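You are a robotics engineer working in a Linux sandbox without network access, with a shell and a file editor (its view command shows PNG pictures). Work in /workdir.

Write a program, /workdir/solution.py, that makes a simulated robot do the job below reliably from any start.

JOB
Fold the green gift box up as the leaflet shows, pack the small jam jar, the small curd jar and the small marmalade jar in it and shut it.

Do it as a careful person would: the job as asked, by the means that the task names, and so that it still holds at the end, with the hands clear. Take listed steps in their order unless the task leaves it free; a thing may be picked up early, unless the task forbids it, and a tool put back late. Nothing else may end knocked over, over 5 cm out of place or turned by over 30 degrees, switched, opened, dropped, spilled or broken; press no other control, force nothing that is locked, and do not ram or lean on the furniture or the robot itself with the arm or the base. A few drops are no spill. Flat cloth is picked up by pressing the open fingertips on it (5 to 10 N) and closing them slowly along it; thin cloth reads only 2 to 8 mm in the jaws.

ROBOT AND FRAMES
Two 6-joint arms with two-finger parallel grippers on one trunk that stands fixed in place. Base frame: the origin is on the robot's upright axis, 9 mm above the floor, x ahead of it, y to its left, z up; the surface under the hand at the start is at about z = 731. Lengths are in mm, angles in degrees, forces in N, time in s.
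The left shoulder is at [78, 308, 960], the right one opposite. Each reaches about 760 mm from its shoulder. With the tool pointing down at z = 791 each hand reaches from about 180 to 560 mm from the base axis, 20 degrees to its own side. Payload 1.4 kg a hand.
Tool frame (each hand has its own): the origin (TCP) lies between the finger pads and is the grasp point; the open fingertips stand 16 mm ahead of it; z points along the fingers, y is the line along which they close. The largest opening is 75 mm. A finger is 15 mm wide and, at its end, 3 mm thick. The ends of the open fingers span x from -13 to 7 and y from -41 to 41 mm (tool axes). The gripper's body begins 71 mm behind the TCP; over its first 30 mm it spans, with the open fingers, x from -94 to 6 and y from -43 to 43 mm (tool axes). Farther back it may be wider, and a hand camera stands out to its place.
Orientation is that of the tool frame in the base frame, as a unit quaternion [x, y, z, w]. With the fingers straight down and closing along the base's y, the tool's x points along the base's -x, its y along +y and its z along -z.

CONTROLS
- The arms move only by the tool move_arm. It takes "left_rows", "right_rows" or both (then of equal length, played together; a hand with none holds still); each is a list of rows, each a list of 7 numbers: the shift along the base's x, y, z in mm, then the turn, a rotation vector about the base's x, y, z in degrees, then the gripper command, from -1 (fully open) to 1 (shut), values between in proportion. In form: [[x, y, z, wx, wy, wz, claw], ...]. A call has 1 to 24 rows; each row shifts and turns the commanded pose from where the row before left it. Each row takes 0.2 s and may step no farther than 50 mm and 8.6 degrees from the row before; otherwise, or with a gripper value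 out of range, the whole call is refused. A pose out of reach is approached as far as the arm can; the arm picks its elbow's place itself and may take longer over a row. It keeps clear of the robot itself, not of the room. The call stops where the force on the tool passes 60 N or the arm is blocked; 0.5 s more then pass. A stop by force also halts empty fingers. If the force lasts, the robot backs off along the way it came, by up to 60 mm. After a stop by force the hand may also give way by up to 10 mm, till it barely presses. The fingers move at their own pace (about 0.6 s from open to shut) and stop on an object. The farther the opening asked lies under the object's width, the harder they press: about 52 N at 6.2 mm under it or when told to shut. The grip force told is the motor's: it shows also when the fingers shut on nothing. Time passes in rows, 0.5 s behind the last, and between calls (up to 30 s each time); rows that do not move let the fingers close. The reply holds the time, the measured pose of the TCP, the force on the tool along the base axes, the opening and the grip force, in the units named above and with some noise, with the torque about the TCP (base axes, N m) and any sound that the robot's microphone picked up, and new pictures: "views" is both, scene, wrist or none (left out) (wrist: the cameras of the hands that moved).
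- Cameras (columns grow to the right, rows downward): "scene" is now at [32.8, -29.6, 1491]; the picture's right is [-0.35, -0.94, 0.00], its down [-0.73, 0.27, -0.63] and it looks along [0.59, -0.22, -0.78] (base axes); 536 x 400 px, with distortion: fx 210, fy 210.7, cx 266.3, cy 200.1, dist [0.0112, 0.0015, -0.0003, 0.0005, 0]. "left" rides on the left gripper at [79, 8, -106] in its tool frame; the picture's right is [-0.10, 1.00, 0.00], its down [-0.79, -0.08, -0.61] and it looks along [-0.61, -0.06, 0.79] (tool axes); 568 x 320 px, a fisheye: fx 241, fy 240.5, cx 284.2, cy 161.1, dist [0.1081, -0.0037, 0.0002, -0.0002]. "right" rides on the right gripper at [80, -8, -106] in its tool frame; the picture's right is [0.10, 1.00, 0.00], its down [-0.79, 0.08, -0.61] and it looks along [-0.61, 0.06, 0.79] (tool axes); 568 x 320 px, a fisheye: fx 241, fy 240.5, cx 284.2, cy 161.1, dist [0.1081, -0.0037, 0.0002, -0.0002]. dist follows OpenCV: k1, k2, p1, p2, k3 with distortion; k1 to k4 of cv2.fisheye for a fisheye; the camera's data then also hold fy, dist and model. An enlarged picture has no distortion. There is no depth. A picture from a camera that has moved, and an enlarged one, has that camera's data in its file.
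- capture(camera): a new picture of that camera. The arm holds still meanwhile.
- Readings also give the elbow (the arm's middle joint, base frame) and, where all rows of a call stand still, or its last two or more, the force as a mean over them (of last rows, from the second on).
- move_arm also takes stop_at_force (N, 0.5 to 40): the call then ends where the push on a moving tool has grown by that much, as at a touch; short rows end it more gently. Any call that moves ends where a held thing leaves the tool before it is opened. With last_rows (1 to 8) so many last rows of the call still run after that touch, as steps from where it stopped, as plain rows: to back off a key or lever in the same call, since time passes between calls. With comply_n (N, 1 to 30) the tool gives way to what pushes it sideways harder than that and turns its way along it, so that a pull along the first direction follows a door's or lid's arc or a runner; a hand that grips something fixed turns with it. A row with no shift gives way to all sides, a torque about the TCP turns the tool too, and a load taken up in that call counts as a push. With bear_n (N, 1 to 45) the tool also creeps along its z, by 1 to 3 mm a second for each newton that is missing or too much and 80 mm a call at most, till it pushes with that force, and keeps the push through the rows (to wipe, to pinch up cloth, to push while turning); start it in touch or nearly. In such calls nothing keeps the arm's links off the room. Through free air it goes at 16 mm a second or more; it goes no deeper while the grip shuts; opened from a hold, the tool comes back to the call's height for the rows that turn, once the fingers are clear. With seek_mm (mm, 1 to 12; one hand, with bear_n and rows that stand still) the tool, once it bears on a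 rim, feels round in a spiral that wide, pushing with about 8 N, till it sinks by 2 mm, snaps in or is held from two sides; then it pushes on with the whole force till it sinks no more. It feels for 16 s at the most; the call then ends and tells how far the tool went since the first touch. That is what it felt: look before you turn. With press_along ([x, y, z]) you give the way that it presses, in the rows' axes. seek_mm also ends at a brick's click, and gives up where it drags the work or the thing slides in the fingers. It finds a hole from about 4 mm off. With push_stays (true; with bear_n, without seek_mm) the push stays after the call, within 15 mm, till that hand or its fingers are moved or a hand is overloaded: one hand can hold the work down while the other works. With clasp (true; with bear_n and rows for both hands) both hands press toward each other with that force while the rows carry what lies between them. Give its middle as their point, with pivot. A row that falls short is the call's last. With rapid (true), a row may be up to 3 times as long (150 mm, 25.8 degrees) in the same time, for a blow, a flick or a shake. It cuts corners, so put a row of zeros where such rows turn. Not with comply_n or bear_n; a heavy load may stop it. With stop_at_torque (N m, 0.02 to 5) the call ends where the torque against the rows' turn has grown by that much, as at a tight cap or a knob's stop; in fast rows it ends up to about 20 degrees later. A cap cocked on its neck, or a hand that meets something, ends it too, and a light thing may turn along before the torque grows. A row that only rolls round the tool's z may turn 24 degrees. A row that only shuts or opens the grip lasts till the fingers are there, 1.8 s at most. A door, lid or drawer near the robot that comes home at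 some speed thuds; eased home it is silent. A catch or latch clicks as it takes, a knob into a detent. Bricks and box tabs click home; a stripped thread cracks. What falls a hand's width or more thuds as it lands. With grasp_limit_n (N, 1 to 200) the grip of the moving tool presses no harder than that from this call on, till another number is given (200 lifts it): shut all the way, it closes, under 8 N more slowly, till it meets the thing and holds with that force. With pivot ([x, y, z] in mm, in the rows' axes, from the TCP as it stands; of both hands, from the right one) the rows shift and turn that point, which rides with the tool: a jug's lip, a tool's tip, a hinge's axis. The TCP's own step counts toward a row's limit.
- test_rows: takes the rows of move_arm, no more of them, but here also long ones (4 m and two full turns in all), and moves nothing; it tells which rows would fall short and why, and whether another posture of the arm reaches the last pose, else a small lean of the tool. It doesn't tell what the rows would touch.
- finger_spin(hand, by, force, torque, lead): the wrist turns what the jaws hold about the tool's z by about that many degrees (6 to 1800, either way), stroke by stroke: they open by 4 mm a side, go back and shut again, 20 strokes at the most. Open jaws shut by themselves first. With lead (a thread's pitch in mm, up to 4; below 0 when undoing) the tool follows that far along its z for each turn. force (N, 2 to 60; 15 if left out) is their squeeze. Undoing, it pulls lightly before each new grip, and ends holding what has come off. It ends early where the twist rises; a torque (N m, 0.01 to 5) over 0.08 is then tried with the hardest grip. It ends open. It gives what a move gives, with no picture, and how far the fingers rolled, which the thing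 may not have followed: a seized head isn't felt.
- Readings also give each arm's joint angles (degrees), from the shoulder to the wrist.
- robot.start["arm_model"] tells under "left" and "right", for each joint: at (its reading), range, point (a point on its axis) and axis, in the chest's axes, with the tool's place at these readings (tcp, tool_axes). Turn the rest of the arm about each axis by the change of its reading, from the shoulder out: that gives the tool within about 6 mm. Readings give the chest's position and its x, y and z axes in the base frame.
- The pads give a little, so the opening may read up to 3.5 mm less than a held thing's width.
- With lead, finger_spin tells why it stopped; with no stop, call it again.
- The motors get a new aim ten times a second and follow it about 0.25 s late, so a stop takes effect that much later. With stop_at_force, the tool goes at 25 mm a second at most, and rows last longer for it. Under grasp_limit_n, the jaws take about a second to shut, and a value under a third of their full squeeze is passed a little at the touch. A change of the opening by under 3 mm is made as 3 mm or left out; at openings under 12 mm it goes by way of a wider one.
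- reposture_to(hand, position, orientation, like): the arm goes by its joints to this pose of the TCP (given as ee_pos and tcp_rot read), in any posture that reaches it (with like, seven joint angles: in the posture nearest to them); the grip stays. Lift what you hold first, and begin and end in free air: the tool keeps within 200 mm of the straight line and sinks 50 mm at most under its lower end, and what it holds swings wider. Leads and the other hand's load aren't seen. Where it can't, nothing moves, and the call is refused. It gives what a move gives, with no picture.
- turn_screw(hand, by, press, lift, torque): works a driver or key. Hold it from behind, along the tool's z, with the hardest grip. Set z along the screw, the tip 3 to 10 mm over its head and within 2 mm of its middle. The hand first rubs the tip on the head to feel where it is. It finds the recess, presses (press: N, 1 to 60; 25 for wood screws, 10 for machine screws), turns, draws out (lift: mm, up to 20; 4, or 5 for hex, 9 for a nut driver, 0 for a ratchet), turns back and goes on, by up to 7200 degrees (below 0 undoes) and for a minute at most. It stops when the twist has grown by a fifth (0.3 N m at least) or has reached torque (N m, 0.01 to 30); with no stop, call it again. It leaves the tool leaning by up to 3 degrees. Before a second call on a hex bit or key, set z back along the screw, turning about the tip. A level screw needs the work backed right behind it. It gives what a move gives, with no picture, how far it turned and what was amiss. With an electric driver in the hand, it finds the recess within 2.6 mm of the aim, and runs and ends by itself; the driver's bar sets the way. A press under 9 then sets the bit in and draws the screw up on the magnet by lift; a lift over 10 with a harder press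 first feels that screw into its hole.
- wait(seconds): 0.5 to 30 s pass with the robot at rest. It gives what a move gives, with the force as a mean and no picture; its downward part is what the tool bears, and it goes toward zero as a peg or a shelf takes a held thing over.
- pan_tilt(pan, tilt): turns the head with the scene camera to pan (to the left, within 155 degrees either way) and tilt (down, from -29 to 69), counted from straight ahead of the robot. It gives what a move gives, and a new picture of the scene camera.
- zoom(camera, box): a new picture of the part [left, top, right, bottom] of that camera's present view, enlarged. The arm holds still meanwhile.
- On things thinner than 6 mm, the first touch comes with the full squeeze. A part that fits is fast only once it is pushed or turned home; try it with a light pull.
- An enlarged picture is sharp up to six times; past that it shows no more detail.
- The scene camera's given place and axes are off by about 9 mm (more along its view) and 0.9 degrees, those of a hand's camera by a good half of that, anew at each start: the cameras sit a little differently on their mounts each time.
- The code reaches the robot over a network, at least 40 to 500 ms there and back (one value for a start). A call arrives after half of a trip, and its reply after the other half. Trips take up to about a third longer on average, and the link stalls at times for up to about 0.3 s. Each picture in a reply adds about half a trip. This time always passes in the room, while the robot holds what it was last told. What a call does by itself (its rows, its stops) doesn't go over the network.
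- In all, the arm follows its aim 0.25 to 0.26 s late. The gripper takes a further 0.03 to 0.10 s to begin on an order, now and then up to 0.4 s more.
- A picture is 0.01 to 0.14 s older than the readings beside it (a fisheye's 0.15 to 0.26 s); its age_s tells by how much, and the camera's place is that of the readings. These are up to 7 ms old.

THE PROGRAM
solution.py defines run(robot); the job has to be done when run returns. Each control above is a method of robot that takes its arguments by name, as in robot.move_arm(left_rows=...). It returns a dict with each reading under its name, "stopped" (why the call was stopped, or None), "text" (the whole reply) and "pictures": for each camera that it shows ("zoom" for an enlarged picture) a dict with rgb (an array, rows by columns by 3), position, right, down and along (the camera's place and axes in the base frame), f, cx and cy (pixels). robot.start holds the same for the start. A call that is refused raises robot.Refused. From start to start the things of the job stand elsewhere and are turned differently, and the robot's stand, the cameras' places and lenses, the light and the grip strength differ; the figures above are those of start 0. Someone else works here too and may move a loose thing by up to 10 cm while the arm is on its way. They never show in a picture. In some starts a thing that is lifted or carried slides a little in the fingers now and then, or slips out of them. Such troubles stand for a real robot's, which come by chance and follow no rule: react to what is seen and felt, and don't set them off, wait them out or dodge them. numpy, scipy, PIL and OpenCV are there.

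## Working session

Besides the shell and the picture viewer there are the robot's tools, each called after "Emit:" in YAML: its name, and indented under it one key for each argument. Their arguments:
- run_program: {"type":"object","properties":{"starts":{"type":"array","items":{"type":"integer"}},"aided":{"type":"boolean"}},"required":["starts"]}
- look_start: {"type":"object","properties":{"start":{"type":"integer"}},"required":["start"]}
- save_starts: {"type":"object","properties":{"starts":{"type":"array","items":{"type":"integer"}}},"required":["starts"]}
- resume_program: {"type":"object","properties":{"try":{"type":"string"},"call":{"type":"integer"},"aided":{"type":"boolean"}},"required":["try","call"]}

Start 0 reads:
time_s: 0.0
left_ee_pos: [289.1, 418.2, 970.4]
left_tcp_rot: [0.0, 1.0, 0.007, -0.003]
left_force: [0.0, -0.2, -0.5]
left_moment: [0.05, 0.0, 0.0]
left_grip_width: 75.0
left_gripper_force: 0.1
left_joint angles: [-22.9, 5.6, 0.0, 101.0, 73.5, 90.8, -22.9]
left_elbow: [101.9, 318.2, 1223.0]
right_ee_pos: [301.9, -253.6, 981.3]
right_tcp_rot: [0.001, 1.0, 0.002, -0.002]
right_force: [-0.4, -0.1, 0.5]
right_moment: [-0.03, -0.02, -0.02]
right_grip_width: 75.0
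right_gripper_force: 0.0
right_joint angles: [9.1, 3.9, 0.0, 100.3, 75.9, 89.8, 9.1]
right_elbow: [98.1, -294.0, 1223.1]
chest position: [-0.1, -0.1, 960.1]
chest axes: [[1.0, 0.0, 0.0], [0.0, 1.0, 0.0], [0.0, 0.0, 1.0]]
head pan, tilt: [-20.6, 50.9]
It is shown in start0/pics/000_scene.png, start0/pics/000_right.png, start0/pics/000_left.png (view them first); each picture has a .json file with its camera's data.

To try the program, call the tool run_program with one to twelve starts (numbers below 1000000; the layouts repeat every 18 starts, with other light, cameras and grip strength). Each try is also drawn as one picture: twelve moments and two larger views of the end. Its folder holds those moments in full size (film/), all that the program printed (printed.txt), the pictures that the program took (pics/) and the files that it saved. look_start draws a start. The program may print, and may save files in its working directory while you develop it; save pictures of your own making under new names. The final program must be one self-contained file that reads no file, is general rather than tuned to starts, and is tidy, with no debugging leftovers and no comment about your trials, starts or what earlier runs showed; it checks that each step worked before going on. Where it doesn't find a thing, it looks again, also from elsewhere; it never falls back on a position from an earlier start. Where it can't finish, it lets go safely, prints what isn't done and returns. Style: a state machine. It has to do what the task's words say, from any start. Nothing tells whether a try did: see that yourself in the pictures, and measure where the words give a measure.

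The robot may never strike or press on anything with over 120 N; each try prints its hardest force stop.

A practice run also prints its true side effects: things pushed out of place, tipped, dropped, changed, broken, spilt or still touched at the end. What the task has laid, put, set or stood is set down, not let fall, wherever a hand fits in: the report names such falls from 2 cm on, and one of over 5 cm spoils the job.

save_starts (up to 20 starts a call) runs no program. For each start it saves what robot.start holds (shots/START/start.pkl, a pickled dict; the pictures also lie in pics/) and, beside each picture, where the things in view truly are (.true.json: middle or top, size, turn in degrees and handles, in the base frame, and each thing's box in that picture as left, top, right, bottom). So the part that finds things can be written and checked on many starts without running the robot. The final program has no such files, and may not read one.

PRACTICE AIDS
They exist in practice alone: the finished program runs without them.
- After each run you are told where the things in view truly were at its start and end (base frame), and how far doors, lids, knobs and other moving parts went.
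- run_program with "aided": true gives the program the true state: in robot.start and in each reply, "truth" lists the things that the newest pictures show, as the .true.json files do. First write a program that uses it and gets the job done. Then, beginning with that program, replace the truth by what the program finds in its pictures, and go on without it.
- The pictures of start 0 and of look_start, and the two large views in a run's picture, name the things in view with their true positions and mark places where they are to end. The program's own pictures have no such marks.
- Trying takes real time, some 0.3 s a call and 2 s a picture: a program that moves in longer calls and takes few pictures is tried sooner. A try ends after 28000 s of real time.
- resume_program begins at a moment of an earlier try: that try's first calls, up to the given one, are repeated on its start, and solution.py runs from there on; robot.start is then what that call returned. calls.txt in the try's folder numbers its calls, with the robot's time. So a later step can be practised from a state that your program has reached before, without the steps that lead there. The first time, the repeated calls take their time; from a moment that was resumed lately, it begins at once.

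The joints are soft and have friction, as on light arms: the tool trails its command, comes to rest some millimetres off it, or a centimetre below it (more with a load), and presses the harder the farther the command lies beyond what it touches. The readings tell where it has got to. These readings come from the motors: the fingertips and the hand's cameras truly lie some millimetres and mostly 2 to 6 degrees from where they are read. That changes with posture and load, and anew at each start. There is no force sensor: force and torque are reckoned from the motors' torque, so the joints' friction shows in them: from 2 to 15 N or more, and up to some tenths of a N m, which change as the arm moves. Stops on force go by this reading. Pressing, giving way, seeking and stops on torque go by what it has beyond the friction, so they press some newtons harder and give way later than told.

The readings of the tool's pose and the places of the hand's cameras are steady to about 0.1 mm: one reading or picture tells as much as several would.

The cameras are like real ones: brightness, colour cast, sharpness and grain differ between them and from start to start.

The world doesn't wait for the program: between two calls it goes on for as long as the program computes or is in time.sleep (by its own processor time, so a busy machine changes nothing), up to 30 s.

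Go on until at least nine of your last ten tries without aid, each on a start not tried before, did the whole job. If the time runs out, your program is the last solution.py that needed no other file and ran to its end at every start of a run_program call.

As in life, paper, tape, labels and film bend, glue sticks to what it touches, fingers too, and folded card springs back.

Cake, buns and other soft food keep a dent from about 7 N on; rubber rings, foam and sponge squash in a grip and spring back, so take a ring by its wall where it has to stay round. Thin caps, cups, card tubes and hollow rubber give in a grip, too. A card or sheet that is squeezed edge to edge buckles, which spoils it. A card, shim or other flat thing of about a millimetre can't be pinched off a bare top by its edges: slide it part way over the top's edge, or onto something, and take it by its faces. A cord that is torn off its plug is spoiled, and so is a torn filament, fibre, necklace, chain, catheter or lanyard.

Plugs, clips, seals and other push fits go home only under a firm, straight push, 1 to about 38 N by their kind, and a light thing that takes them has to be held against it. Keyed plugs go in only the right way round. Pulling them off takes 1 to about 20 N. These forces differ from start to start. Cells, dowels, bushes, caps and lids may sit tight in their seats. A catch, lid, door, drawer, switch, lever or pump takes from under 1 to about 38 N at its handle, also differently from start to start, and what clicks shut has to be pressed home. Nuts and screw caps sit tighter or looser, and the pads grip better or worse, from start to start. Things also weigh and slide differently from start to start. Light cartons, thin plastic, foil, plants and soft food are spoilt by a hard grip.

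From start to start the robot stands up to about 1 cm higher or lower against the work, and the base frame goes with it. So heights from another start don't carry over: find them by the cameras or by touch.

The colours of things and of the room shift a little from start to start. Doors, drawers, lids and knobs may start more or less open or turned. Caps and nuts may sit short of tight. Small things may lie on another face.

```bash
cd /workdir; ls -laR . | head -50; cat start0/pics/*.json; nproc; free -g; python3 -V
```

```text
.:
total 16
drwxr-xr-x  4 agent agent 4096 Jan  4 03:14 .
drwxr-xr-x 22 root  root  4096 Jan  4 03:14 ..
drwxr-xr-x  2 agent agent 4096 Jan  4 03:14 pics
drwxr-xr-x  3 agent agent 4096 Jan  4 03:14 start0

./pics:
total 8
drwxr-xr-x 2 agent agent 4096 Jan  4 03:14 .
drwxr-xr-x 4 agent agent 4096 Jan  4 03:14 ..

./start0:
total 12
drwxr-xr-x 3 agent agent 4096 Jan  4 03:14 .
drwxr-xr-x 4 agent agent 4096 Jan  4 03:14 ..
drwxr-xr-x 2 agent agent 4096 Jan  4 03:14 pics

./start0/pics:
total 872
drwxr-xr-x 2 agent agent   4096 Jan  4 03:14 .
drwxr-xr-x 3 agent agent   4096 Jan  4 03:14 ..
-rw-r--r-- 1 agent agent    274 Jan  1  1970 000_left.json
-rw-r--r-- 1 agent agent 292763 Jan  1  1970 000_left.png
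-rw-r--r-- 1 agent agent    274 Jan  1  1970 000_right.json
-rw-r--r-- 1 agent agent 271125 Jan  1  1970 000_right.png
-rw-r--r-- 1 agent agent    272 Jan  1  1970 000_scene.json
-rw-r--r-- 1 agent agent 301688 Jan  1  1970 000_scene.png
{"position": [210.2, 424.4, 1077.3], "right": [0.0973, 0.9952, 0.0121], "down": [0.7909, -0.0847, 0.6061], "along": [0.6042, -0.0494, -0.7953], "f": 241.0, "cx": 284.2, "cy": 161.1, "fy": 240.5, "dist": [0.1081, -0.0037, 0.0002, -0.0002], "model": "fisheye", "age_s": 0.198}{"position": [222.5, -262.1, 1086.0], "right": [-0.0958, 0.9954, 0.0028], "down": [0.7893, 0.0742, 0.6094], "along": [0.6064, 0.0606, -0.7928], "f": 241.0, "cx": 284.2, "cy": 161.1, "fy": 240.5, "dist": [0.1081, -0.0037, 0.0002, -0.0002], "model": "fisheye", "age_s": 0.191}{"position": [32.8, -29.6, 1491.0], "right": [-0.3518, -0.9361, 0.0], "down": [-0.7269, 0.2732, -0.63], "along": [0.5898, -0.2216, -0.7766], "f": 210.0, "cx": 266.3, "cy": 200.1, "fy": 210.7, "dist": [0.0112, 0.0015, -0.0003, 0.0005, 0], "model": "radial", "age_s": 0.099}2
               total        used        free      shared  buff/cache   available
Mem:               3           0           3           0           0           3
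Swap:              0           0           0
Python 3.13.15
```

View /workdir/start0/pics/000_scene.png

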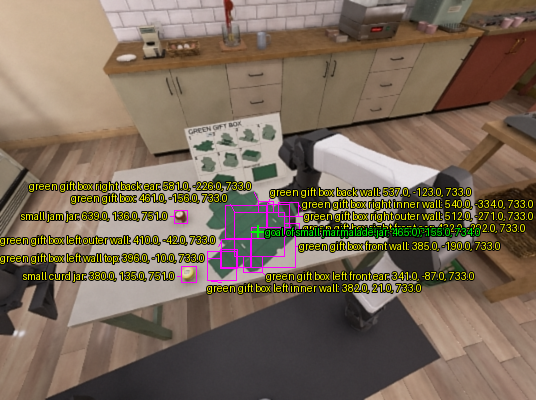

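View /workdir/start0/pics/000_right.png

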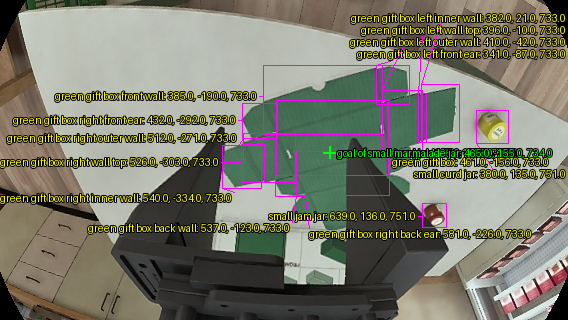

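View /workdir/start0/pics/000_left.png

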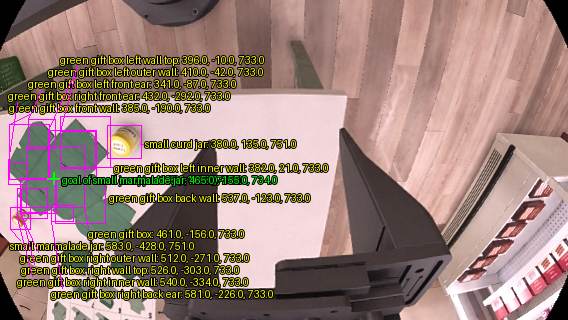

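Emit:
save_starts:
  starts: [0,1,2,3,4,5,6,7,8,9,10,11,12,13,14,15,16,17]

```text
shots/0: start.pkl, pics/000_scene.true.json, pics/000_right.true.json, pics/000_left.true.json
shots/1: start.pkl, pics/000_scene.true.json, pics/000_right.true.json, pics/000_left.true.json
shots/2: start.pkl, pics/000_scene.true.json, pics/000_right.true.json, pics/000_left.true.json
shots/3: start.pkl, pics/000_scene.true.json, pics/000_right.true.json, pics/000_left.true.json
shots/4: start.pkl, pics/000_scene.true.json, pics/000_right.true.json, pics/000_left.true.json
shots/5: start.pkl, pics/000_scene.true.json, pics/000_right.true.json, pics/000_left.true.json
shots/6: start.pkl, pics/000_scene.true.json, pics/000_right.true.json, pics/000_left.true.json
shots/7: start.pkl, pics/000_scene.true.json, pics/000_right.true.json, pics/000_left.true.json
shots/8: start.pkl, pics/000_scene.true.json, pics/000_right.true.json, pics/000_left.true.json
shots/9: start.pkl, pics/000_scene.true.json, pics/000_right.true.json, pics/000_left.true.json
shots/10: start.pkl, pics/000_scene.true.json, pics/000_right.true.json, pics/000_left.true.json
shots/11: start.pkl, pics/000_scene.true.json, pics/000_right.true.json, pics/000_left.true.json
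shots/12: start.pkl, pics/000_scene.true.json, pics/000_right.true.json, pics/000_left.true.json
shots/13: start.pkl, pics/000_scene.true.json, pics/000_right.true.json, pics/000_left.true.json
shots/14: start.pkl, pics/000_scene.true.json, pics/000_right.true.json, pics/000_left.true.json
shots/15: start.pkl, pics/000_scene.true.json, pics/000_right.true.json, pics/000_left.true.json
shots/16: start.pkl, pics/000_scene.true.json, pics/000_right.true.json, pics/000_left.true.json
shots/17: start.pkl, pics/000_scene.true.json, pics/000_right.true.json, pics/000_left.true.json
```

```bash
cd /workdir; ls -R shots/0; python3 -c "
import json
for c in ['scene','right','left']:
    d=json.load(open(f'shots/0/pics/000_{c}.true.json'))
    print(c)
    for t in (d if isinstance(d,list) else d.items()): print('  ',t)
import pickle
s=pickle.load(open('shots/0/start.pkl','rb'))
for k,v in s.items():
    if k!='pictures': print(k,':',v)
print({k:{kk:(vv if kk!='rgb' else vv.shape) for kk,vv in v.items()} for k,v in s['pictures'].items()})
"
```

```text
shots/0:
pics
start.pkl

shots/0/pics:
000_left.json
000_left.png
000_left.true.json
000_right.json
000_right.png
000_right.true.json
000_scene.json
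000_scene.png
000_scene.true.json
scene
   ('time_s', 0.0)
   ('things', [{'name': 'green gift box', 'centre': [461.0, -156.0, 733.0], 'size': [186.0, 103.0, 3.0], 'yaw': -66.0, 'tilt': 0, 'foot_top_z': [731.0, 734.0], 'box': [234, 212, 284, 256]}, {'name': 'small jam jar', 'centre': [639.0, 136.0, 751.0], 'size': [43.0, 43.0, 40.0], 'yaw': -176.0, 'tilt': 0, 'foot_top_z': [731.0, 771.0], 'box': [174, 210, 187, 223]}, {'name': 'green gift box inside', 'top': [465.0, -155.0, 734.0], 'size': [142.0, 76.0], 'yaw': -66.0}, {'name': 'small curd jar', 'centre': [380.0, 135.0, 751.0], 'size': [43.0, 43.0, 40.0], 'yaw': -108.0, 'tilt': 0, 'foot_top_z': [731.0, 771.0], 'box': [181, 266, 196, 282]}, {'name': 'small marmalade jar', 'centre': [583.0, -428.0, 751.0], 'size': [43.0, 43.0, 40.0], 'yaw': -117.0, 'tilt': 0, 'foot_top_z': [731.0, 771.0]}, {'name': 'green gift box front wall', 'centre': [385.0, -190.0, 733.0], 'moves': 'turns', 'axis': [-0.41, 0.91, 0.0], 'pivot': [414.0, -177.0, 733.0], 'now': 0.0, 'shut_open': [90.0, 0.0], 'box': [251, 227, 295, 267]}, {'name': 'green gift box right front ear', 'centre': [432.0, -292.0, 733.0], 'handles': [[442.0, -306.0, 733.0]], 'moves': 'turns', 'axis': [-0.91, -0.41, 0.0], 'pivot': [421.0, -273.0, 733.0], 'now': -0.0, 'shut_open': [90.0, 0.0], 'box': [284, 223, 299, 236]}, {'name': 'green gift box left front ear', 'centre': [341.0, -87.0, 733.0], 'handles': [[337.0, -70.0, 733.0]], 'moves': 'turns', 'axis': [0.91, 0.41, 0.0], 'pivot': [348.0, -108.0, 733.0], 'now': -0.0, 'shut_open': [90.0, 0.0], 'box': [243, 256, 262, 272]}, {'name': 'green gift box right outer wall', 'centre': [512.0, -271.0, 733.0], 'moves': 'turns', 'axis': [-0.91, -0.41, 0.0], 'pivot': [499.0, -242.0, 733.0], 'now': -0.0, 'shut_open': [90.0, 0.0], 'box': [267, 204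, 289, 227]}, {'name': 'green gift box right wall top', 'centre': [526.0, -303.0, 733.0], 'moves': 'turns', 'axis': [-0.91, -0.41, 0.0], 'pivot': [524.0, -299.0, 733.0], 'now': -0.0, 'shut_open': [90.0, 0.0]}, {'name': 'green gift box left outer wall', 'centre': [410.0, -42.0, 733.0], 'moves': 'turns', 'axis': [0.91, 0.41, 0.0], 'pivot': [423.0, -71.0, 733.0], 'now': -0.0, 'shut_open': [90.0, 0.0], 'box': [221, 239, 250, 267]}, {'name': 'green gift box right inner wall', 'centre': [540.0, -334.0, 733.0], 'handles': [[549.0, -355.0, 733.0]], 'moves': 'turns', 'axis': [-0.91, -0.41, 0.0], 'pivot': [527.0, -306.0, 733.0], 'now': -0.0, 'shut_open': [90.0, 0.0], 'box': [278, 202, 298, 216]}, {'name': 'green gift box left wall top', 'centre': [396.0, -10.0, 733.0], 'moves': 'turns', 'axis': [0.91, 0.41, 0.0], 'pivot': [397.0, -14.0, 733.0], 'now': -0.0, 'shut_open': [90.0, 0.0], 'box': [220, 249, 237, 268]}, {'name': 'green gift box back wall', 'centre': [537.0, -123.0, 733.0], 'moves': 'turns', 'axis': [0.41, -0.91, 0.0], 'pivot': [508.0, -136.0, 733.0], 'now': -0.0, 'shut_open': [90.0, 0.0], 'box': [225, 205, 266, 238]}, {'name': 'green gift box right back ear', 'centre': [581.0, -226.0, 733.0], 'handles': [[585.0, -243.0, 733.0]], 'moves': 'turns', 'axis': [-0.91, -0.41, 0.0], 'pivot': [574.0, -205.0, 733.0], 'now': 0.0, 'shut_open': [90.0, 0.0], 'box': [258, 201, 273, 212]}, {'name': 'green gift box left inner wall', 'centre': [382.0, 21.0, 733.0], 'handles': [[373.0, 42.0, 733.0]], 'moves': 'turns', 'axis': [0.91, 0.41, 0.0], 'pivot': [395.0, -7.0, 733.0], 'now': -0.0, 'shut_open': [90.0, 0.0], 'box': [207, 251, 236, 280]}])
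right
   ('time_s', 0.0)
   ('things', [{'name': 'green gift box', 'centre': [461.0, -156.0, 733.0], 'size': [186.0, 103.0, 3.0], 'yaw': -66.0, 'tilt': 0, 'foot_top_z': [731.0, 734.0], 'box': [276, 100, 388, 175]}, {'name': 'small jam jar', 'centre': [639.0, 136.0, 751.0], 'size': [43.0, 43.0, 40.0], 'yaw': -176.0, 'tilt': 0, 'foot_top_z': [731.0, 771.0], 'box': [422, 203, 446, 227]}, {'name': 'green gift box inside', 'top': [465.0, -155.0, 734.0], 'size': [142.0, 76.0], 'yaw': -66.0}, {'name': 'small curd jar', 'centre': [380.0, 135.0, 751.0], 'size': [43.0, 43.0, 40.0], 'yaw': -108.0, 'tilt': 0, 'foot_top_z': [731.0, 771.0], 'box': [476, 110, 508, 143]}, {'name': 'small marmalade jar', 'centre': [583.0, -428.0, 751.0], 'size': [43.0, 43.0, 40.0], 'yaw': -117.0, 'tilt': 0, 'foot_top_z': [731.0, 771.0]}, {'name': 'green gift box front wall', 'centre': [385.0, -190.0, 733.0], 'moves': 'turns', 'axis': [-0.41, 0.91, 0.0], 'pivot': [414.0, -177.0, 733.0], 'now': 0.0, 'shut_open': [90.0, 0.0], 'box': [263, 65, 382, 134]}, {'name': 'green gift box right front ear', 'centre': [432.0, -292.0, 733.0], 'handles': [[442.0, -306.0, 733.0]], 'moves': 'turns', 'axis': [-0.91, -0.41, 0.0], 'pivot': [421.0, -273.0, 733.0], 'now': -0.0, 'shut_open': [90.0, 0.0], 'box': [242, 103, 277, 138]}, {'name': 'green gift box left front ear', 'centre': [341.0, -87.0, 733.0], 'handles': [[337.0, -70.0, 733.0]], 'moves': 'turns', 'axis': [0.91, 0.41, 0.0], 'pivot': [348.0, -108.0, 733.0], 'now': -0.0, 'shut_open': [90.0, 0.0], 'box': [376, 65, 409, 104]}, {'name': 'green gift box right outer wall', 'centre': [512.0, -271.0, 733.0], 'moves': 'turns', 'axis': [-0.91, -0.41, 0.0], 'pivot': [499.0, -242.0, 733.0], 'now': -0.0, 'shut_open': [90.0, 0.0], 'box': [243, 133, 295, 182]}, {'name': 'green gift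 box right wall top', 'centre': [526.0, -303.0, 733.0], 'moves': 'turns', 'axis': [-0.91, -0.41, 0.0], 'pivot': [524.0, -299.0, 733.0], 'now': -0.0, 'shut_open': [90.0, 0.0], 'box': [241, 144, 264, 182]}, {'name': 'green gift box left outer wall', 'centre': [410.0, -42.0, 733.0], 'moves': 'turns', 'axis': [0.91, 0.41, 0.0], 'pivot': [423.0, -71.0, 733.0], 'now': -0.0, 'shut_open': [90.0, 0.0], 'box': [382, 90, 422, 151]}, {'name': 'green gift box right inner wall', 'centre': [540.0, -334.0, 733.0], 'handles': [[549.0, -355.0, 733.0]], 'moves': 'turns', 'axis': [-0.91, -0.41, 0.0], 'pivot': [527.0, -306.0, 733.0], 'now': -0.0, 'shut_open': [90.0, 0.0], 'box': [222, 145, 261, 188]}, {'name': 'green gift box left wall top', 'centre': [396.0, -10.0, 733.0], 'moves': 'turns', 'axis': [0.91, 0.41, 0.0], 'pivot': [397.0, -14.0, 733.0], 'now': -0.0, 'shut_open': [90.0, 0.0], 'box': [418, 93, 426, 142]}, {'name': 'green gift box back wall', 'centre': [537.0, -123.0, 733.0], 'moves': 'turns', 'axis': [0.41, -0.91, 0.0], 'pivot': [508.0, -136.0, 733.0], 'now': -0.0, 'shut_open': [90.0, 0.0], 'box': [296, 151, 389, 195]}, {'name': 'green gift box right back ear', 'centre': [581.0, -226.0, 733.0], 'handles': [[585.0, -243.0, 733.0]], 'moves': 'turns', 'axis': [-0.91, -0.41, 0.0], 'pivot': [574.0, -205.0, 733.0], 'now': 0.0, 'shut_open': [90.0, 0.0], 'box': [275, 175, 305, 196]}, {'name': 'green gift box left inner wall', 'centre': [382.0, 21.0, 733.0], 'handles': [[373.0, 42.0, 733.0]], 'moves': 'turns', 'axis': [0.91, 0.41, 0.0], 'pivot': [395.0, -7.0, 733.0], 'now': -0.0, 'shut_open': [90.0, 0.0], 'box': [421, 84, 459, 142]}])
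left
   ('time_s', 0.0)
   ('things', [{'name': 'green gift box', 'centre': [461.0, -156.0, 733.0], 'size': [186.0, 103.0, 3.0], 'yaw': -66.0, 'tilt': 0, 'foot_top_z': [731.0, 734.0], 'box': [26, 146, 84, 207]}, {'name': 'small jam jar', 'centre': [639.0, 136.0, 751.0], 'size': [43.0, 43.0, 40.0], 'yaw': -176.0, 'tilt': 0, 'foot_top_z': [731.0, 771.0]}, {'name': 'green gift box inside', 'top': [465.0, -155.0, 734.0], 'size': [142.0, 76.0], 'yaw': -66.0}, {'name': 'small curd jar', 'centre': [380.0, 135.0, 751.0], 'size': [43.0, 43.0, 40.0], 'yaw': -108.0, 'tilt': 0, 'foot_top_z': [731.0, 771.0], 'box': [107, 125, 141, 158]}, {'name': 'small marmalade jar', 'centre': [583.0, -428.0, 751.0], 'size': [43.0, 43.0, 40.0], 'yaw': -117.0, 'tilt': 0, 'foot_top_z': [731.0, 771.0], 'box': [10, 207, 30, 229]}, {'name': 'green gift box front wall', 'centre': [385.0, -190.0, 733.0], 'moves': 'turns', 'axis': [-0.41, 0.91, 0.0], 'pivot': [414.0, -177.0, 733.0], 'now': 0.0, 'shut_open': [90.0, 0.0], 'box': [9, 124, 49, 179]}, {'name': 'green gift box right front ear', 'centre': [432.0, -292.0, 733.0], 'handles': [[442.0, -306.0, 733.0]], 'moves': 'turns', 'axis': [-0.91, -0.41, 0.0], 'pivot': [421.0, -273.0, 733.0], 'now': -0.0, 'shut_open': [90.0, 0.0], 'box': [8, 162, 26, 184]}, {'name': 'green gift box left front ear', 'centre': [341.0, -87.0, 733.0], 'handles': [[337.0, -70.0, 733.0]], 'moves': 'turns', 'axis': [0.91, 0.41, 0.0], 'pivot': [348.0, -108.0, 733.0], 'now': -0.0, 'shut_open': [90.0, 0.0], 'box': [28, 119, 55, 148]}, {'name': 'green gift box right outer wall', 'centre': [512.0, -271.0, 733.0], 'moves': 'turns', 'axis': [-0.91, -0.41, 0.0], 'pivot': [499.0, -242.0, 733.0], 'now': -0.0, 'shut_open': [90.0, 0.0], 'box': [20, 178, 56, 213]}, {'name': 'green gift box right wall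 top', 'centre': [526.0, -303.0, 733.0], 'moves': 'turns', 'axis': [-0.91, -0.41, 0.0], 'pivot': [524.0, -299.0, 733.0], 'now': -0.0, 'shut_open': [90.0, 0.0], 'box': [21, 188, 47, 212]}, {'name': 'green gift box left outer wall', 'centre': [410.0, -42.0, 733.0], 'moves': 'turns', 'axis': [0.91, 0.41, 0.0], 'pivot': [423.0, -71.0, 733.0], 'now': -0.0, 'shut_open': [90.0, 0.0], 'box': [48, 130, 96, 180]}, {'name': 'green gift box right inner wall', 'centre': [540.0, -334.0, 733.0], 'handles': [[549.0, -355.0, 733.0]], 'moves': 'turns', 'axis': [-0.91, -0.41, 0.0], 'pivot': [527.0, -306.0, 733.0], 'now': -0.0, 'shut_open': [90.0, 0.0], 'box': [17, 188, 47, 218]}, {'name': 'green gift box left wall top', 'centre': [396.0, -10.0, 733.0], 'moves': 'turns', 'axis': [0.91, 0.41, 0.0], 'pivot': [397.0, -14.0, 733.0], 'now': -0.0, 'shut_open': [90.0, 0.0], 'box': [60, 131, 95, 168]}, {'name': 'green gift box back wall', 'centre': [537.0, -123.0, 733.0], 'moves': 'turns', 'axis': [0.41, -0.91, 0.0], 'pivot': [508.0, -136.0, 733.0], 'now': -0.0, 'shut_open': [90.0, 0.0], 'box': [55, 179, 105, 223]}, {'name': 'green gift box right back ear', 'centre': [581.0, -226.0, 733.0], 'handles': [[585.0, -243.0, 733.0]], 'moves': 'turns', 'axis': [-0.91, -0.41, 0.0], 'pivot': [574.0, -205.0, 733.0], 'now': 0.0, 'shut_open': [90.0, 0.0], 'box': [51, 205, 73, 221]}, {'name': 'green gift box left inner wall', 'centre': [382.0, 21.0, 733.0], 'handles': [[373.0, 42.0, 733.0]], 'moves': 'turns', 'axis': [0.91, 0.41, 0.0], 'pivot': [395.0, -7.0, 733.0], 'now': -0.0, 'shut_open': [90.0, 0.0], 'box': [60, 116, 110, 167]}])
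stopped : None
text : time_s: 0.0
left_ee_pos: [289.1, 418.2, 970.4]
left_tcp_rot: [0.0, 1.0, 0.007, -0.003]
left_force: [0.0, -0.2, -0.5]
left_moment: [0.05, 0.0, 0.0]
left_grip_width: 75.0
left_gripper_force: 0.1
left_joint angles: [-22.9, 5.6, 0.0, 101.0, 73.5, 90.8, -22.9]
left_elbow: [101.9, 318.2, 1223.0]
right_ee_pos: [301.9, -253.6, 981.3]
right_tcp_rot: [0.001, 1.0, 0.002, -0.002]
right_force: [-0.4, -0.1, 0.5]
right_moment: [-0.03, -0.02, -0.02]
right_grip_width: 75.0
right_gripper_force: 0.0
right_joint angles: [9.1, 3.9, 0.0, 100.3, 75.9, 89.8, 9.1]
right_elbow: [98.1, -294.0, 1223.1]
chest position: [-0.1, -0.1, 960.1]
chest axes: [[1.0, 0.0, 0.0], [0.0, 1.0, 0.0], [0.0, 0.0, 1.0]]
head pan, tilt: [-20.6, 50.9]
time_s : 0.0
left_ee_pos : [289.1, 418.2, 970.4]
left_tcp_rot : [0.0, 1.0, 0.007, -0.003]
left_force : [0.0, -0.2, -0.5]
left_moment : [0.05, 0.0, 0.0]
left_grip_width : 75.0
left_gripper_force : 0.1
left_joint angles : [-22.9, 5.6, 0.0, 101.0, 73.5, 90.8, -22.9]
left_elbow : [101.9, 318.2, 1223.0]
right_ee_pos : [301.9, -253.6, 981.3]
right_tcp_rot : [0.001, 1.0, 0.002, -0.002]
right_force : [-0.4, -0.1, 0.5]
right_moment : [-0.03, -0.02, -0.02]
right_grip_width : 75.0
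right_gripper_force : 0.0
right_joint angles : [9.1, 3.9, 0.0, 100.3, 75.9, 89.8, 9.1]
right_elbow : [98.1, -294.0, 1223.1]
chest position : [-0.1, -0.1, 960.1]
chest axes : [[1.0, 0.0, 0.0], [0.0, 1.0, 0.0], [0.0, 0.0, 1.0]]
head pan, tilt : [-20.6, 50.9]
arm_model : {'left': {'at': [-22.93, 5.56, 0.0, 101.01, 73.45, 90.84, -22.89], 'range': [[-148.0, 173.0], [-88.0, 118.0], [0.0, 0.0], [2.0, 175.0], [-88.0, 88.0], [2.0, 178.0], [-118.0, 118.0]], 'point': [[60.0, 300.0, -40.9], [78.4, 307.8, 0.0], [78.4, 307.8, 0.0], [102.0, 317.7, 262.8], [334.0, 415.9, 250.4], [370.3, 431.3, 176.4], [333.8, 416.4, 141.1]], 'axis': [[0.0, 0.0, -1.0], [-0.3897, 0.921, 0.0], [0.0, 0.0, 0.0], [-0.3897, 0.921, 0.0], [-0.3897, 0.921, 0.0], [0.921, 0.3897, -0.0002], [0.0059, -0.0134, 0.9999]], 'slides': [False, False, False, False, False, False, False], 'tcp': [289.0, 418.1, 10.4], 'tool_axes': [[-1.0, -0.0009, 0.0059], [-0.0008, 0.9999, 0.0135], [-0.0059, 0.0134, -0.9999]]}, 'right': {'at': [9.08, 3.92, 0.0, 100.3, 75.93, 89.77, 9.14], 'range': [[-148.0, 173.0], [-88.0, 118.0], [0.0, 0.0], [2.0, 175.0], [-88.0, 88.0], [2.0, 178.0], [-118.0, 118.0]], 'point': [[60.0, -300.0, -40.9], [79.7, -296.8, 0.0], [79.7, -296.8, 0.0], [97.6, -294.0, 263.4], [346.7, -254.1, 261.3], [385.5, -248.0, 187.2], [346.3, -254.1, 152.0]], 'axis': [[0.0, 0.0, 1.0], [-0.1579, 0.9875, 0.0], [0.0, 0.0, 0.0], [-0.1579, 0.9875, 0.0], [-0.1579, 0.9875, 0.0], [-0.9875, -0.1579, 0.0027], [-0.0033, 0.0035, -1.0]], 'slides': [False, False, False, False, False, False, False], 'tcp': [301.9, -253.6, 21.2], 'tool_axes': [[-1.0, 0.001, 0.0033], [0.001, 1.0, 0.0035], [-0.0033, 0.0035, -1.0]]}}
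{'scene': {'position': array([  32.8,  -29.6, 1491. ]), 'right': array([-0.3518, -0.9361,  0.    ]), 'down': array([-0.7269,  0.2732, -0.63  ]), 'along': array([ 0.5898, -0.2216, -0.7766]), 'f': 210.0, 'cx': 266.3, 'cy': 200.1, 'fy': 210.7, 'dist': array([ 0.0112,  0.0015, -0.0003,  0.0005,  0.    ]), 'model': 'radial', 'age_s': 0.099, 'rgb': (400, 536, 3)}, 'right': {'position': array([ 222.5, -262.1, 1086. ]), 'right': array([-0.0958,  0.9954,  0.0028]), 'down': array([0.7893, 0.0742, 0.6094]), 'along': array([ 0.6064,  0.0606, -0.7928]), 'f': 241.0, 'cx': 284.2, 'cy': 161.1, 'fy': 240.5, 'dist': array([ 0.1081, -0.0037,  0.0002, -0.0002]), 'model': 'fisheye', 'age_s': 0.191, 'rgb': (320, 568, 3)}, 'left': {'position': array([ 210.2,  424.4, 1077.3]), 'right': array([0.0973, 0.9952, 0.0121]), 'down': array([ 0.7909, -0.0847,  0.6061]), 'along': array([ 0.6042, -0.0494, -0.7953]), 'f': 241.0, 'cx': 284.2, 'cy': 161.1, 'fy': 240.5, 'dist': array([ 0.1081, -0.0037,  0.0002, -0.0002]), 'model': 'fisheye', 'age_s': 0.198, 'rgb': (320, 568, 3)}}
```

```bash
cd /workdir; mkdir -p dev view; cat > dev/montage.py <<'EOF'
import sys, numpy as np
from PIL import Image, ImageDraw
def montage(files, out, cols=3, scale=1.0, labels=None, crop=None):
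    ims=[Image.open(f).convert('RGB') if isinstance(f,str) else Image.fromarray(f) for f in files]
    if crop: ims=[i.crop(crop) for i in ims]
    ims=[i.resize((int(i.width*scale),int(i.height*scale)),Image.LANCZOS) for i in ims]
    w=max(i.width for i in ims);h=max(i.height for i in ims)
    rows=(len(ims)+cols-1)//cols
    M=Image.new('RGB',(w*cols,h*rows))
    for k,i in enumerate(ims):
        d=ImageDraw.Draw(i); d.text((3,3),str(labels[k]) if labels else (files[k][-30:] if isinstance(files[k],str) else str(k)),fill=(255,255,0))
        M.paste(i,((k%cols)*w,(k//cols)*h))
    M.save(out)
if __name__=='__main__':
    montage(sys.argv[4:],sys.argv[1],int(sys.argv[2]),float(sys.argv[3]))
EOF
python3 dev/montage.py view/a.png 3 1 shots/{0,1,2,3,4,5,6,7,8}/pics/000_scene.png
python3 dev/montage.py view/b.png 3 1 shots/{9,10,11,12,13,14,15,16,17}/pics/000_scene.png
python3 -c "
import json,pickle
for s in range(18):
    T={}
    for c in ['scene','right','left']:
        for t in json.load(open(f'shots/{s}/pics/000_{c}.true.json'))['things']: T[t['name']]=t
    st=pickle.load(open(f'shots/{s}/start.pkl','rb'))
    b=T['green gift box']
    print(s,b['centre'],b['size'],b['yaw'],T.get('green gift box inside',{}).get('size'),'L',st['left_ee_pos'],'R',st['right_ee_pos'],st['head pan, tilt'])
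    for n,t in T.items():
        if 'green gift' not in n: print('     ',n,t.get('centre'),t.get('size'))
    print('    ',[n[15:] for n in T if 'green gift' in n and n[15:] not in ('','inside','front wall','back wall','left front ear','right front ear','left outer wall','right outer wall','left inner wall','right inner wall','left wall top','right wall top')])
"
```

```text
0 [461.0, -156.0, 733.0] [186.0, 103.0, 3.0] -66.0 [142.0, 76.0] L [289.1, 418.2, 970.4] R [301.9, -253.6, 981.3] [-20.6, 50.9]
      small jam jar [639.0, 136.0, 751.0] [43.0, 43.0, 40.0]
      small curd jar [380.0, 135.0, 751.0] [43.0, 43.0, 40.0]
      small marmalade jar [583.0, -428.0, 751.0] [43.0, 43.0, 40.0]
     ['right back ear']
1 [438.0, -99.0, 743.0] [186.0, 103.0, 3.0] -97.0 [142.0, 76.0] L [361.8, 472.8, 952.1] R [357.6, -260.2, 952.9] [-12.5, 49.4]
      small jam jar [556.0, 197.0, 762.0] [43.0, 43.0, 40.0]
      small curd jar [630.0, 51.0, 762.0] [43.0, 43.0, 40.0]
      small marmalade jar [368.0, -463.0, 762.0] [43.0, 43.0, 40.0]
     ['right back ear', 'right lid wing', 'lid']
2 [446.0, -197.0, 733.0] [186.0, 103.0, 3.0] -129.0 [142.0, 76.0] L [299.3, 405.5, 1000.5] R [331.1, -303.6, 967.2] [-5.9, 59.4]
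      small jam jar [556.0, 102.0, 752.0] [43.0, 43.0, 40.0]
      small curd jar [480.0, 118.0, 752.0] [43.0, 43.0, 40.0]
      small marmalade jar [563.0, -426.0, 752.0] [43.0, 43.0, 40.0]
     ['right back ear', 'right lid wing', 'lid']
3 [482.0, 21.0, 738.0] [186.0, 103.0, 3.0] -122.0 [142.0, 76.0] L [350.2, 187.5, 947.2] R [260.3, -73.3, 975.9] [-6.4, 59.4]
      small jam jar [439.0, 211.0, 757.0] [43.0, 43.0, 40.0]
      small curd jar [486.0, 298.0, 757.0] [43.0, 43.0, 40.0]
      small marmalade jar [463.0, -326.0, 757.0] [43.0, 43.0, 40.0]
     ['right back ear', 'left back ear']
4 [460.0, -85.0, 741.0] [186.0, 103.0, 3.0] -88.0 [142.0, 76.0] L [317.5, 99.5, 951.5] R [304.7, -138.1, 987.5] [3.0, 56.2]
      small jam jar [441.0, 240.0, 760.0] [43.0, 43.0, 40.0]
      small curd jar [686.0, 21.0, 760.0] [43.0, 43.0, 40.0]
      small marmalade jar [667.0, -355.0, 760.0] [43.0, 43.0, 40.0]
     ['left back ear', 'right back ear']
5 [425.0, 128.0, 737.0] [186.0, 103.0, 3.0] 39.0 [142.0, 76.0] L [315.6, 339.7, 1006.9] R [271.8, 25.9, 946.0] [12.7, 60.0]
      small jam jar [357.0, 434.0, 755.0] [43.0, 43.0, 40.0]
      small curd jar [539.0, 411.0, 755.0] [43.0, 43.0, 40.0]
      small marmalade jar [448.0, -106.0, 755.0] [43.0, 43.0, 40.0]
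     ['left back ear', 'tuck flap', 'left lid wing', 'lid', 'right lid wing']
6 [460.0, -132.0, 741.0] [186.0, 103.0, 3.0] -88.0 [142.0, 76.0] L [317.3, 101.3, 951.9] R [344.9, -259.8, 992.8] [-8.4, 56.9]
      small jam jar [658.0, 65.0, 760.0] [43.0, 43.0, 40.0]
      small curd jar [429.0, 149.0, 760.0] [43.0, 43.0, 40.0]
      small marmalade jar [346.0, -348.0, 760.0] [43.0, 43.0, 40.0]
     ['right back ear', 'left back ear']
7 [508.0, 75.0, 745.0] [186.0, 103.0, 3.0] 138.0 [142.0, 76.0] L [259.5, 586.3, 956.1] R [295.6, -404.7, 952.1] [7.4, 59.3]
      small jam jar [387.0, 382.0, 764.0] [43.0, 43.0, 40.0]
      small curd jar [610.0, 376.0, 764.0] [43.0, 43.0, 40.0]
      small marmalade jar [662.0, -124.0, 764.0] [43.0, 43.0, 40.0]
     ['tuck flap', 'left lid wing', 'lid']
8 [406.0, -49.0, 736.0] [186.0, 103.0, 3.0] -120.0 [142.0, 76.0] L [265.3, 456.8, 1017.5] R [341.6, -197.8, 944.4] [-1.8, 58.9]
      small jam jar [627.0, 232.0, 754.0] [43.0, 43.0, 40.0]
      small curd jar [550.0, 155.0, 754.0] [43.0, 43.0, 40.0]
      small marmalade jar [455.0, -306.0, 754.0] [43.0, 43.0, 40.0]
     ['right back ear', 'right lid wing', 'lid', 'tuck flap', 'left back ear']
9 [476.0, -100.0, 748.0] [186.0, 103.0, 3.0] -149.0 [142.0, 76.0] L [319.6, 93.1, 958.0] R [342.9, -194.2, 957.8] [-2.1, 57.5]
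      small jam jar [593.0, 214.0, 766.0] [43.0, 43.0, 40.0]
      small curd jar [416.0, 123.0, 766.0] [43.0, 43.0, 40.0]
      small marmalade jar [462.0, -362.0, 766.0] [43.0, 43.0, 40.0]
     ['right back ear', 'right lid wing', 'lid', 'tuck flap']
10 [378.0, 13.0, 750.0] [186.0, 103.0, 3.0] -66.0 [142.0, 76.0] L [238.8, 491.8, 958.6] R [317.4, -100.6, 958.2] [0.2, 62.1]
      small jam jar [547.0, 221.0, 768.0] [43.0, 43.0, 40.0]
      small curd jar [448.0, 307.0, 768.0] [43.0, 43.0, 40.0]
      small marmalade jar [609.0, -188.0, 768.0] [43.0, 43.0, 40.0]
     ['right back ear', 'left back ear']
11 [405.0, 220.0, 733.0] [186.0, 103.0, 3.0] 92.0 [142.0, 76.0] L [273.7, 318.7, 1003.2] R [269.0, 44.4, 942.3] [35.1, 62.0]
      small jam jar [177.0, 507.0, 751.0] [43.0, 43.0, 40.0]
      small curd jar [273.0, 519.0, 751.0] [43.0, 43.0, 40.0]
      small marmalade jar [306.0, 60.0, 751.0] [43.0, 43.0, 40.0]
     ['left lid wing', 'left back ear', 'right lid wing', 'right back ear', 'lid', 'tuck flap']
12 [408.0, 139.0, 745.0] [186.0, 103.0, 3.0] -102.0 [142.0, 76.0] L [297.2, 297.9, 1024.0] R [269.4, -42.9, 953.5] [19.9, 58.0]
      small jam jar [386.0, 398.0, 763.0] [43.0, 43.0, 40.0]
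      small curd jar [572.0, 314.0, 763.0] [43.0, 43.0, 40.0]
      small marmalade jar [629.0, -123.0, 763.0] [43.0, 43.0, 40.0]
     ['right back ear']
13 [363.0, 27.0, 743.0] [186.0, 103.0, 3.0] -177.0 [142.0, 76.0] L [244.1, 483.6, 1006.0] R [252.7, -102.3, 1014.0] [-3.4, 63.1]
      small jam jar [570.0, 295.0, 762.0] [43.0, 43.0, 40.0]
      small curd jar [475.0, 206.0, 762.0] [43.0, 43.0, 40.0]
      small marmalade jar [351.0, -322.0, 762.0] [43.0, 43.0, 40.0]
     ['right lid wing', 'right back ear', 'lid', 'tuck flap', 'left lid wing', 'left back ear']
14 [444.0, 165.0, 741.0] [186.0, 103.0, 3.0] -86.0 [142.0, 76.0] L [354.4, 336.7, 950.4] R [272.0, 13.7, 949.9] [21.3, 56.2]
      small jam jar [482.0, 490.0, 760.0] [43.0, 43.0, 40.0]
      small curd jar [364.0, 499.0, 760.0] [43.0, 43.0, 40.0]
      small marmalade jar [537.0, -152.0, 760.0] [43.0, 43.0, 40.0]
     ['left back ear']
15 [447.0, 20.0, 744.0] [186.0, 103.0, 3.0] -137.0 [142.0, 76.0] L [342.4, 196.5, 953.5] R [287.3, -421.3, 988.3] [5.5, 62.1]
      small jam jar [277.0, 358.0, 763.0] [43.0, 43.0, 40.0]
      small curd jar [466.0, 349.0, 763.0] [43.0, 43.0, 40.0]
      small marmalade jar [543.0, -266.0, 763.0] [43.0, 43.0, 40.0]
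     ['left back ear']
16 [303.0, -53.0, 736.0] [186.0, 103.0, 3.0] -105.0 [142.0, 76.0] L [357.7, 169.4, 945.7] R [251.9, -105.9, 1017.7] [-3.8, 64.2]
      small jam jar [340.0, 307.0, 754.0] [43.0, 43.0, 40.0]
      small curd jar [557.0, 137.0, 754.0] [43.0, 43.0, 40.0]
      small marmalade jar [489.0, -309.0, 754.0] [43.0, 43.0, 40.0]
     ['left back ear', 'left lid wing', 'right back ear']
17 [503.0, -33.0, 739.0] [186.0, 103.0, 3.0] 95.0 [142.0, 76.0] L [339.7, 206.3, 950.0] R [358.2, -169.1, 948.8] [0.4, 55.6]
      small jam jar [506.0, 272.0, 757.0] [43.0, 43.0, 40.0]
      small curd jar [635.0, 263.0, 757.0] [43.0, 43.0, 40.0]
      small marmalade jar [413.0, -288.0, 757.0] [43.0, 43.0, 40.0]
     ['left lid wing', 'left back ear', 'lid', 'right lid wing', 'right back ear', 'tuck flap']
```

View /workdir/view/a.png

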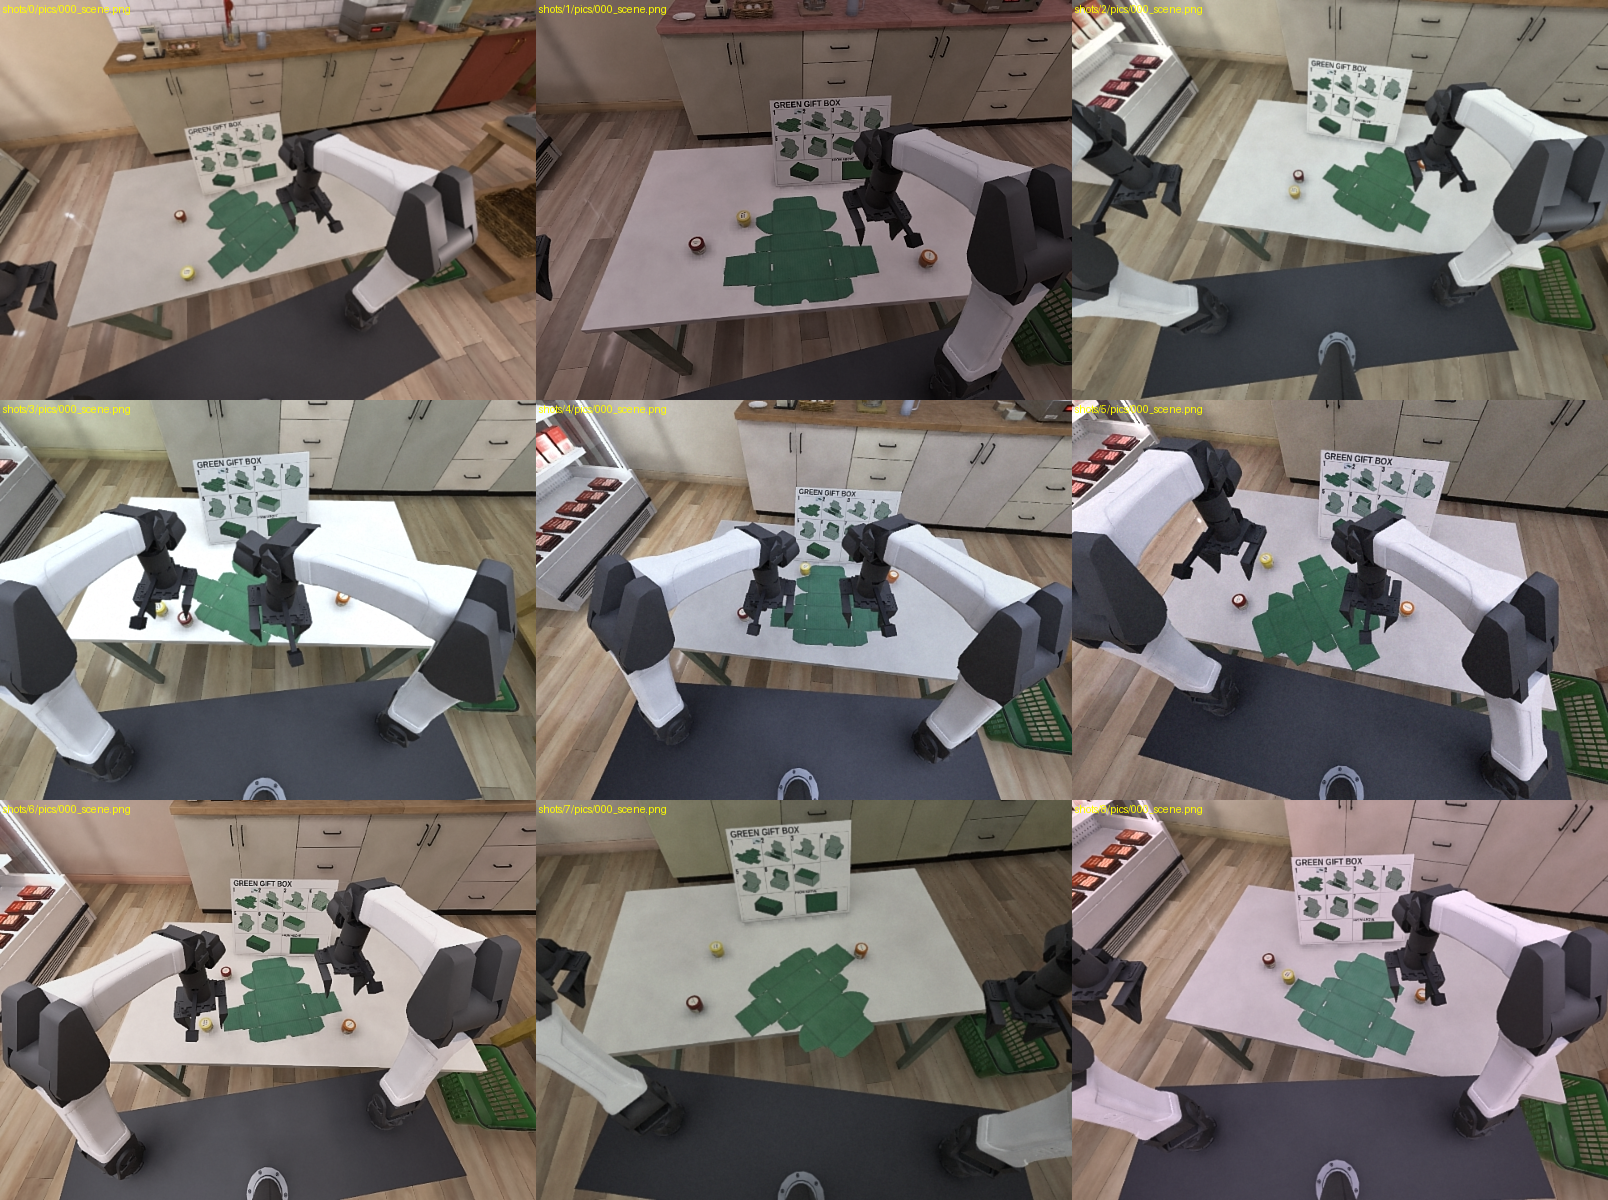

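View /workdir/view/b.png

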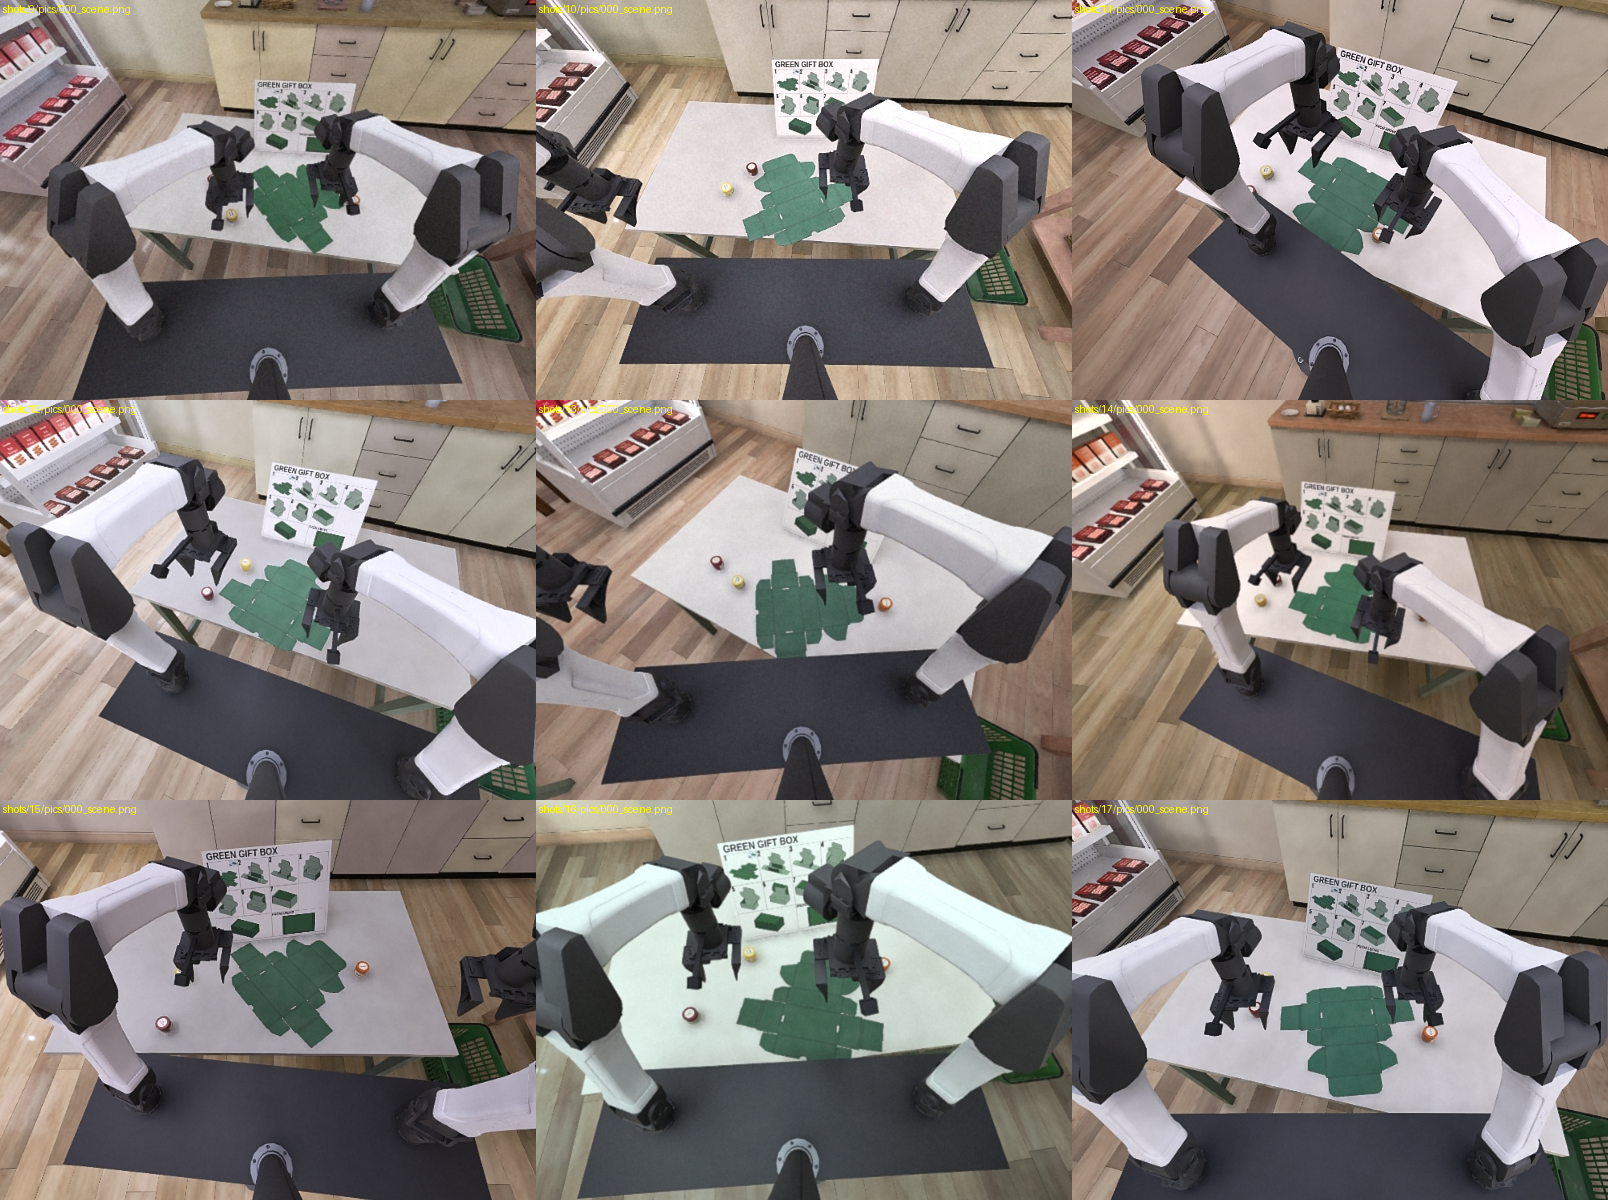

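```bash
cd /workdir; cat > solution.py <<'EOF'
import json, pickle
def run(robot):
    print(json.dumps(robot.start.get('truth'),indent=0).replace('\n',' '))
    print([m for m in dir(robot) if not m.startswith('_')])
    for box in ([180,10,330,130],[188,25,258,78],[250,20,320,73],[190,58,260,110],[250,58,320,110],[195,80,320,125],[185,130,350,265]):
        r=robot.zoom(camera='scene',box=box)
        print({k:(v if k!='rgb' else v.shape) for k,v in r['pictures']['zoom'].items()})
    print(r['text'])
EOF
```

```text
(no output)
```

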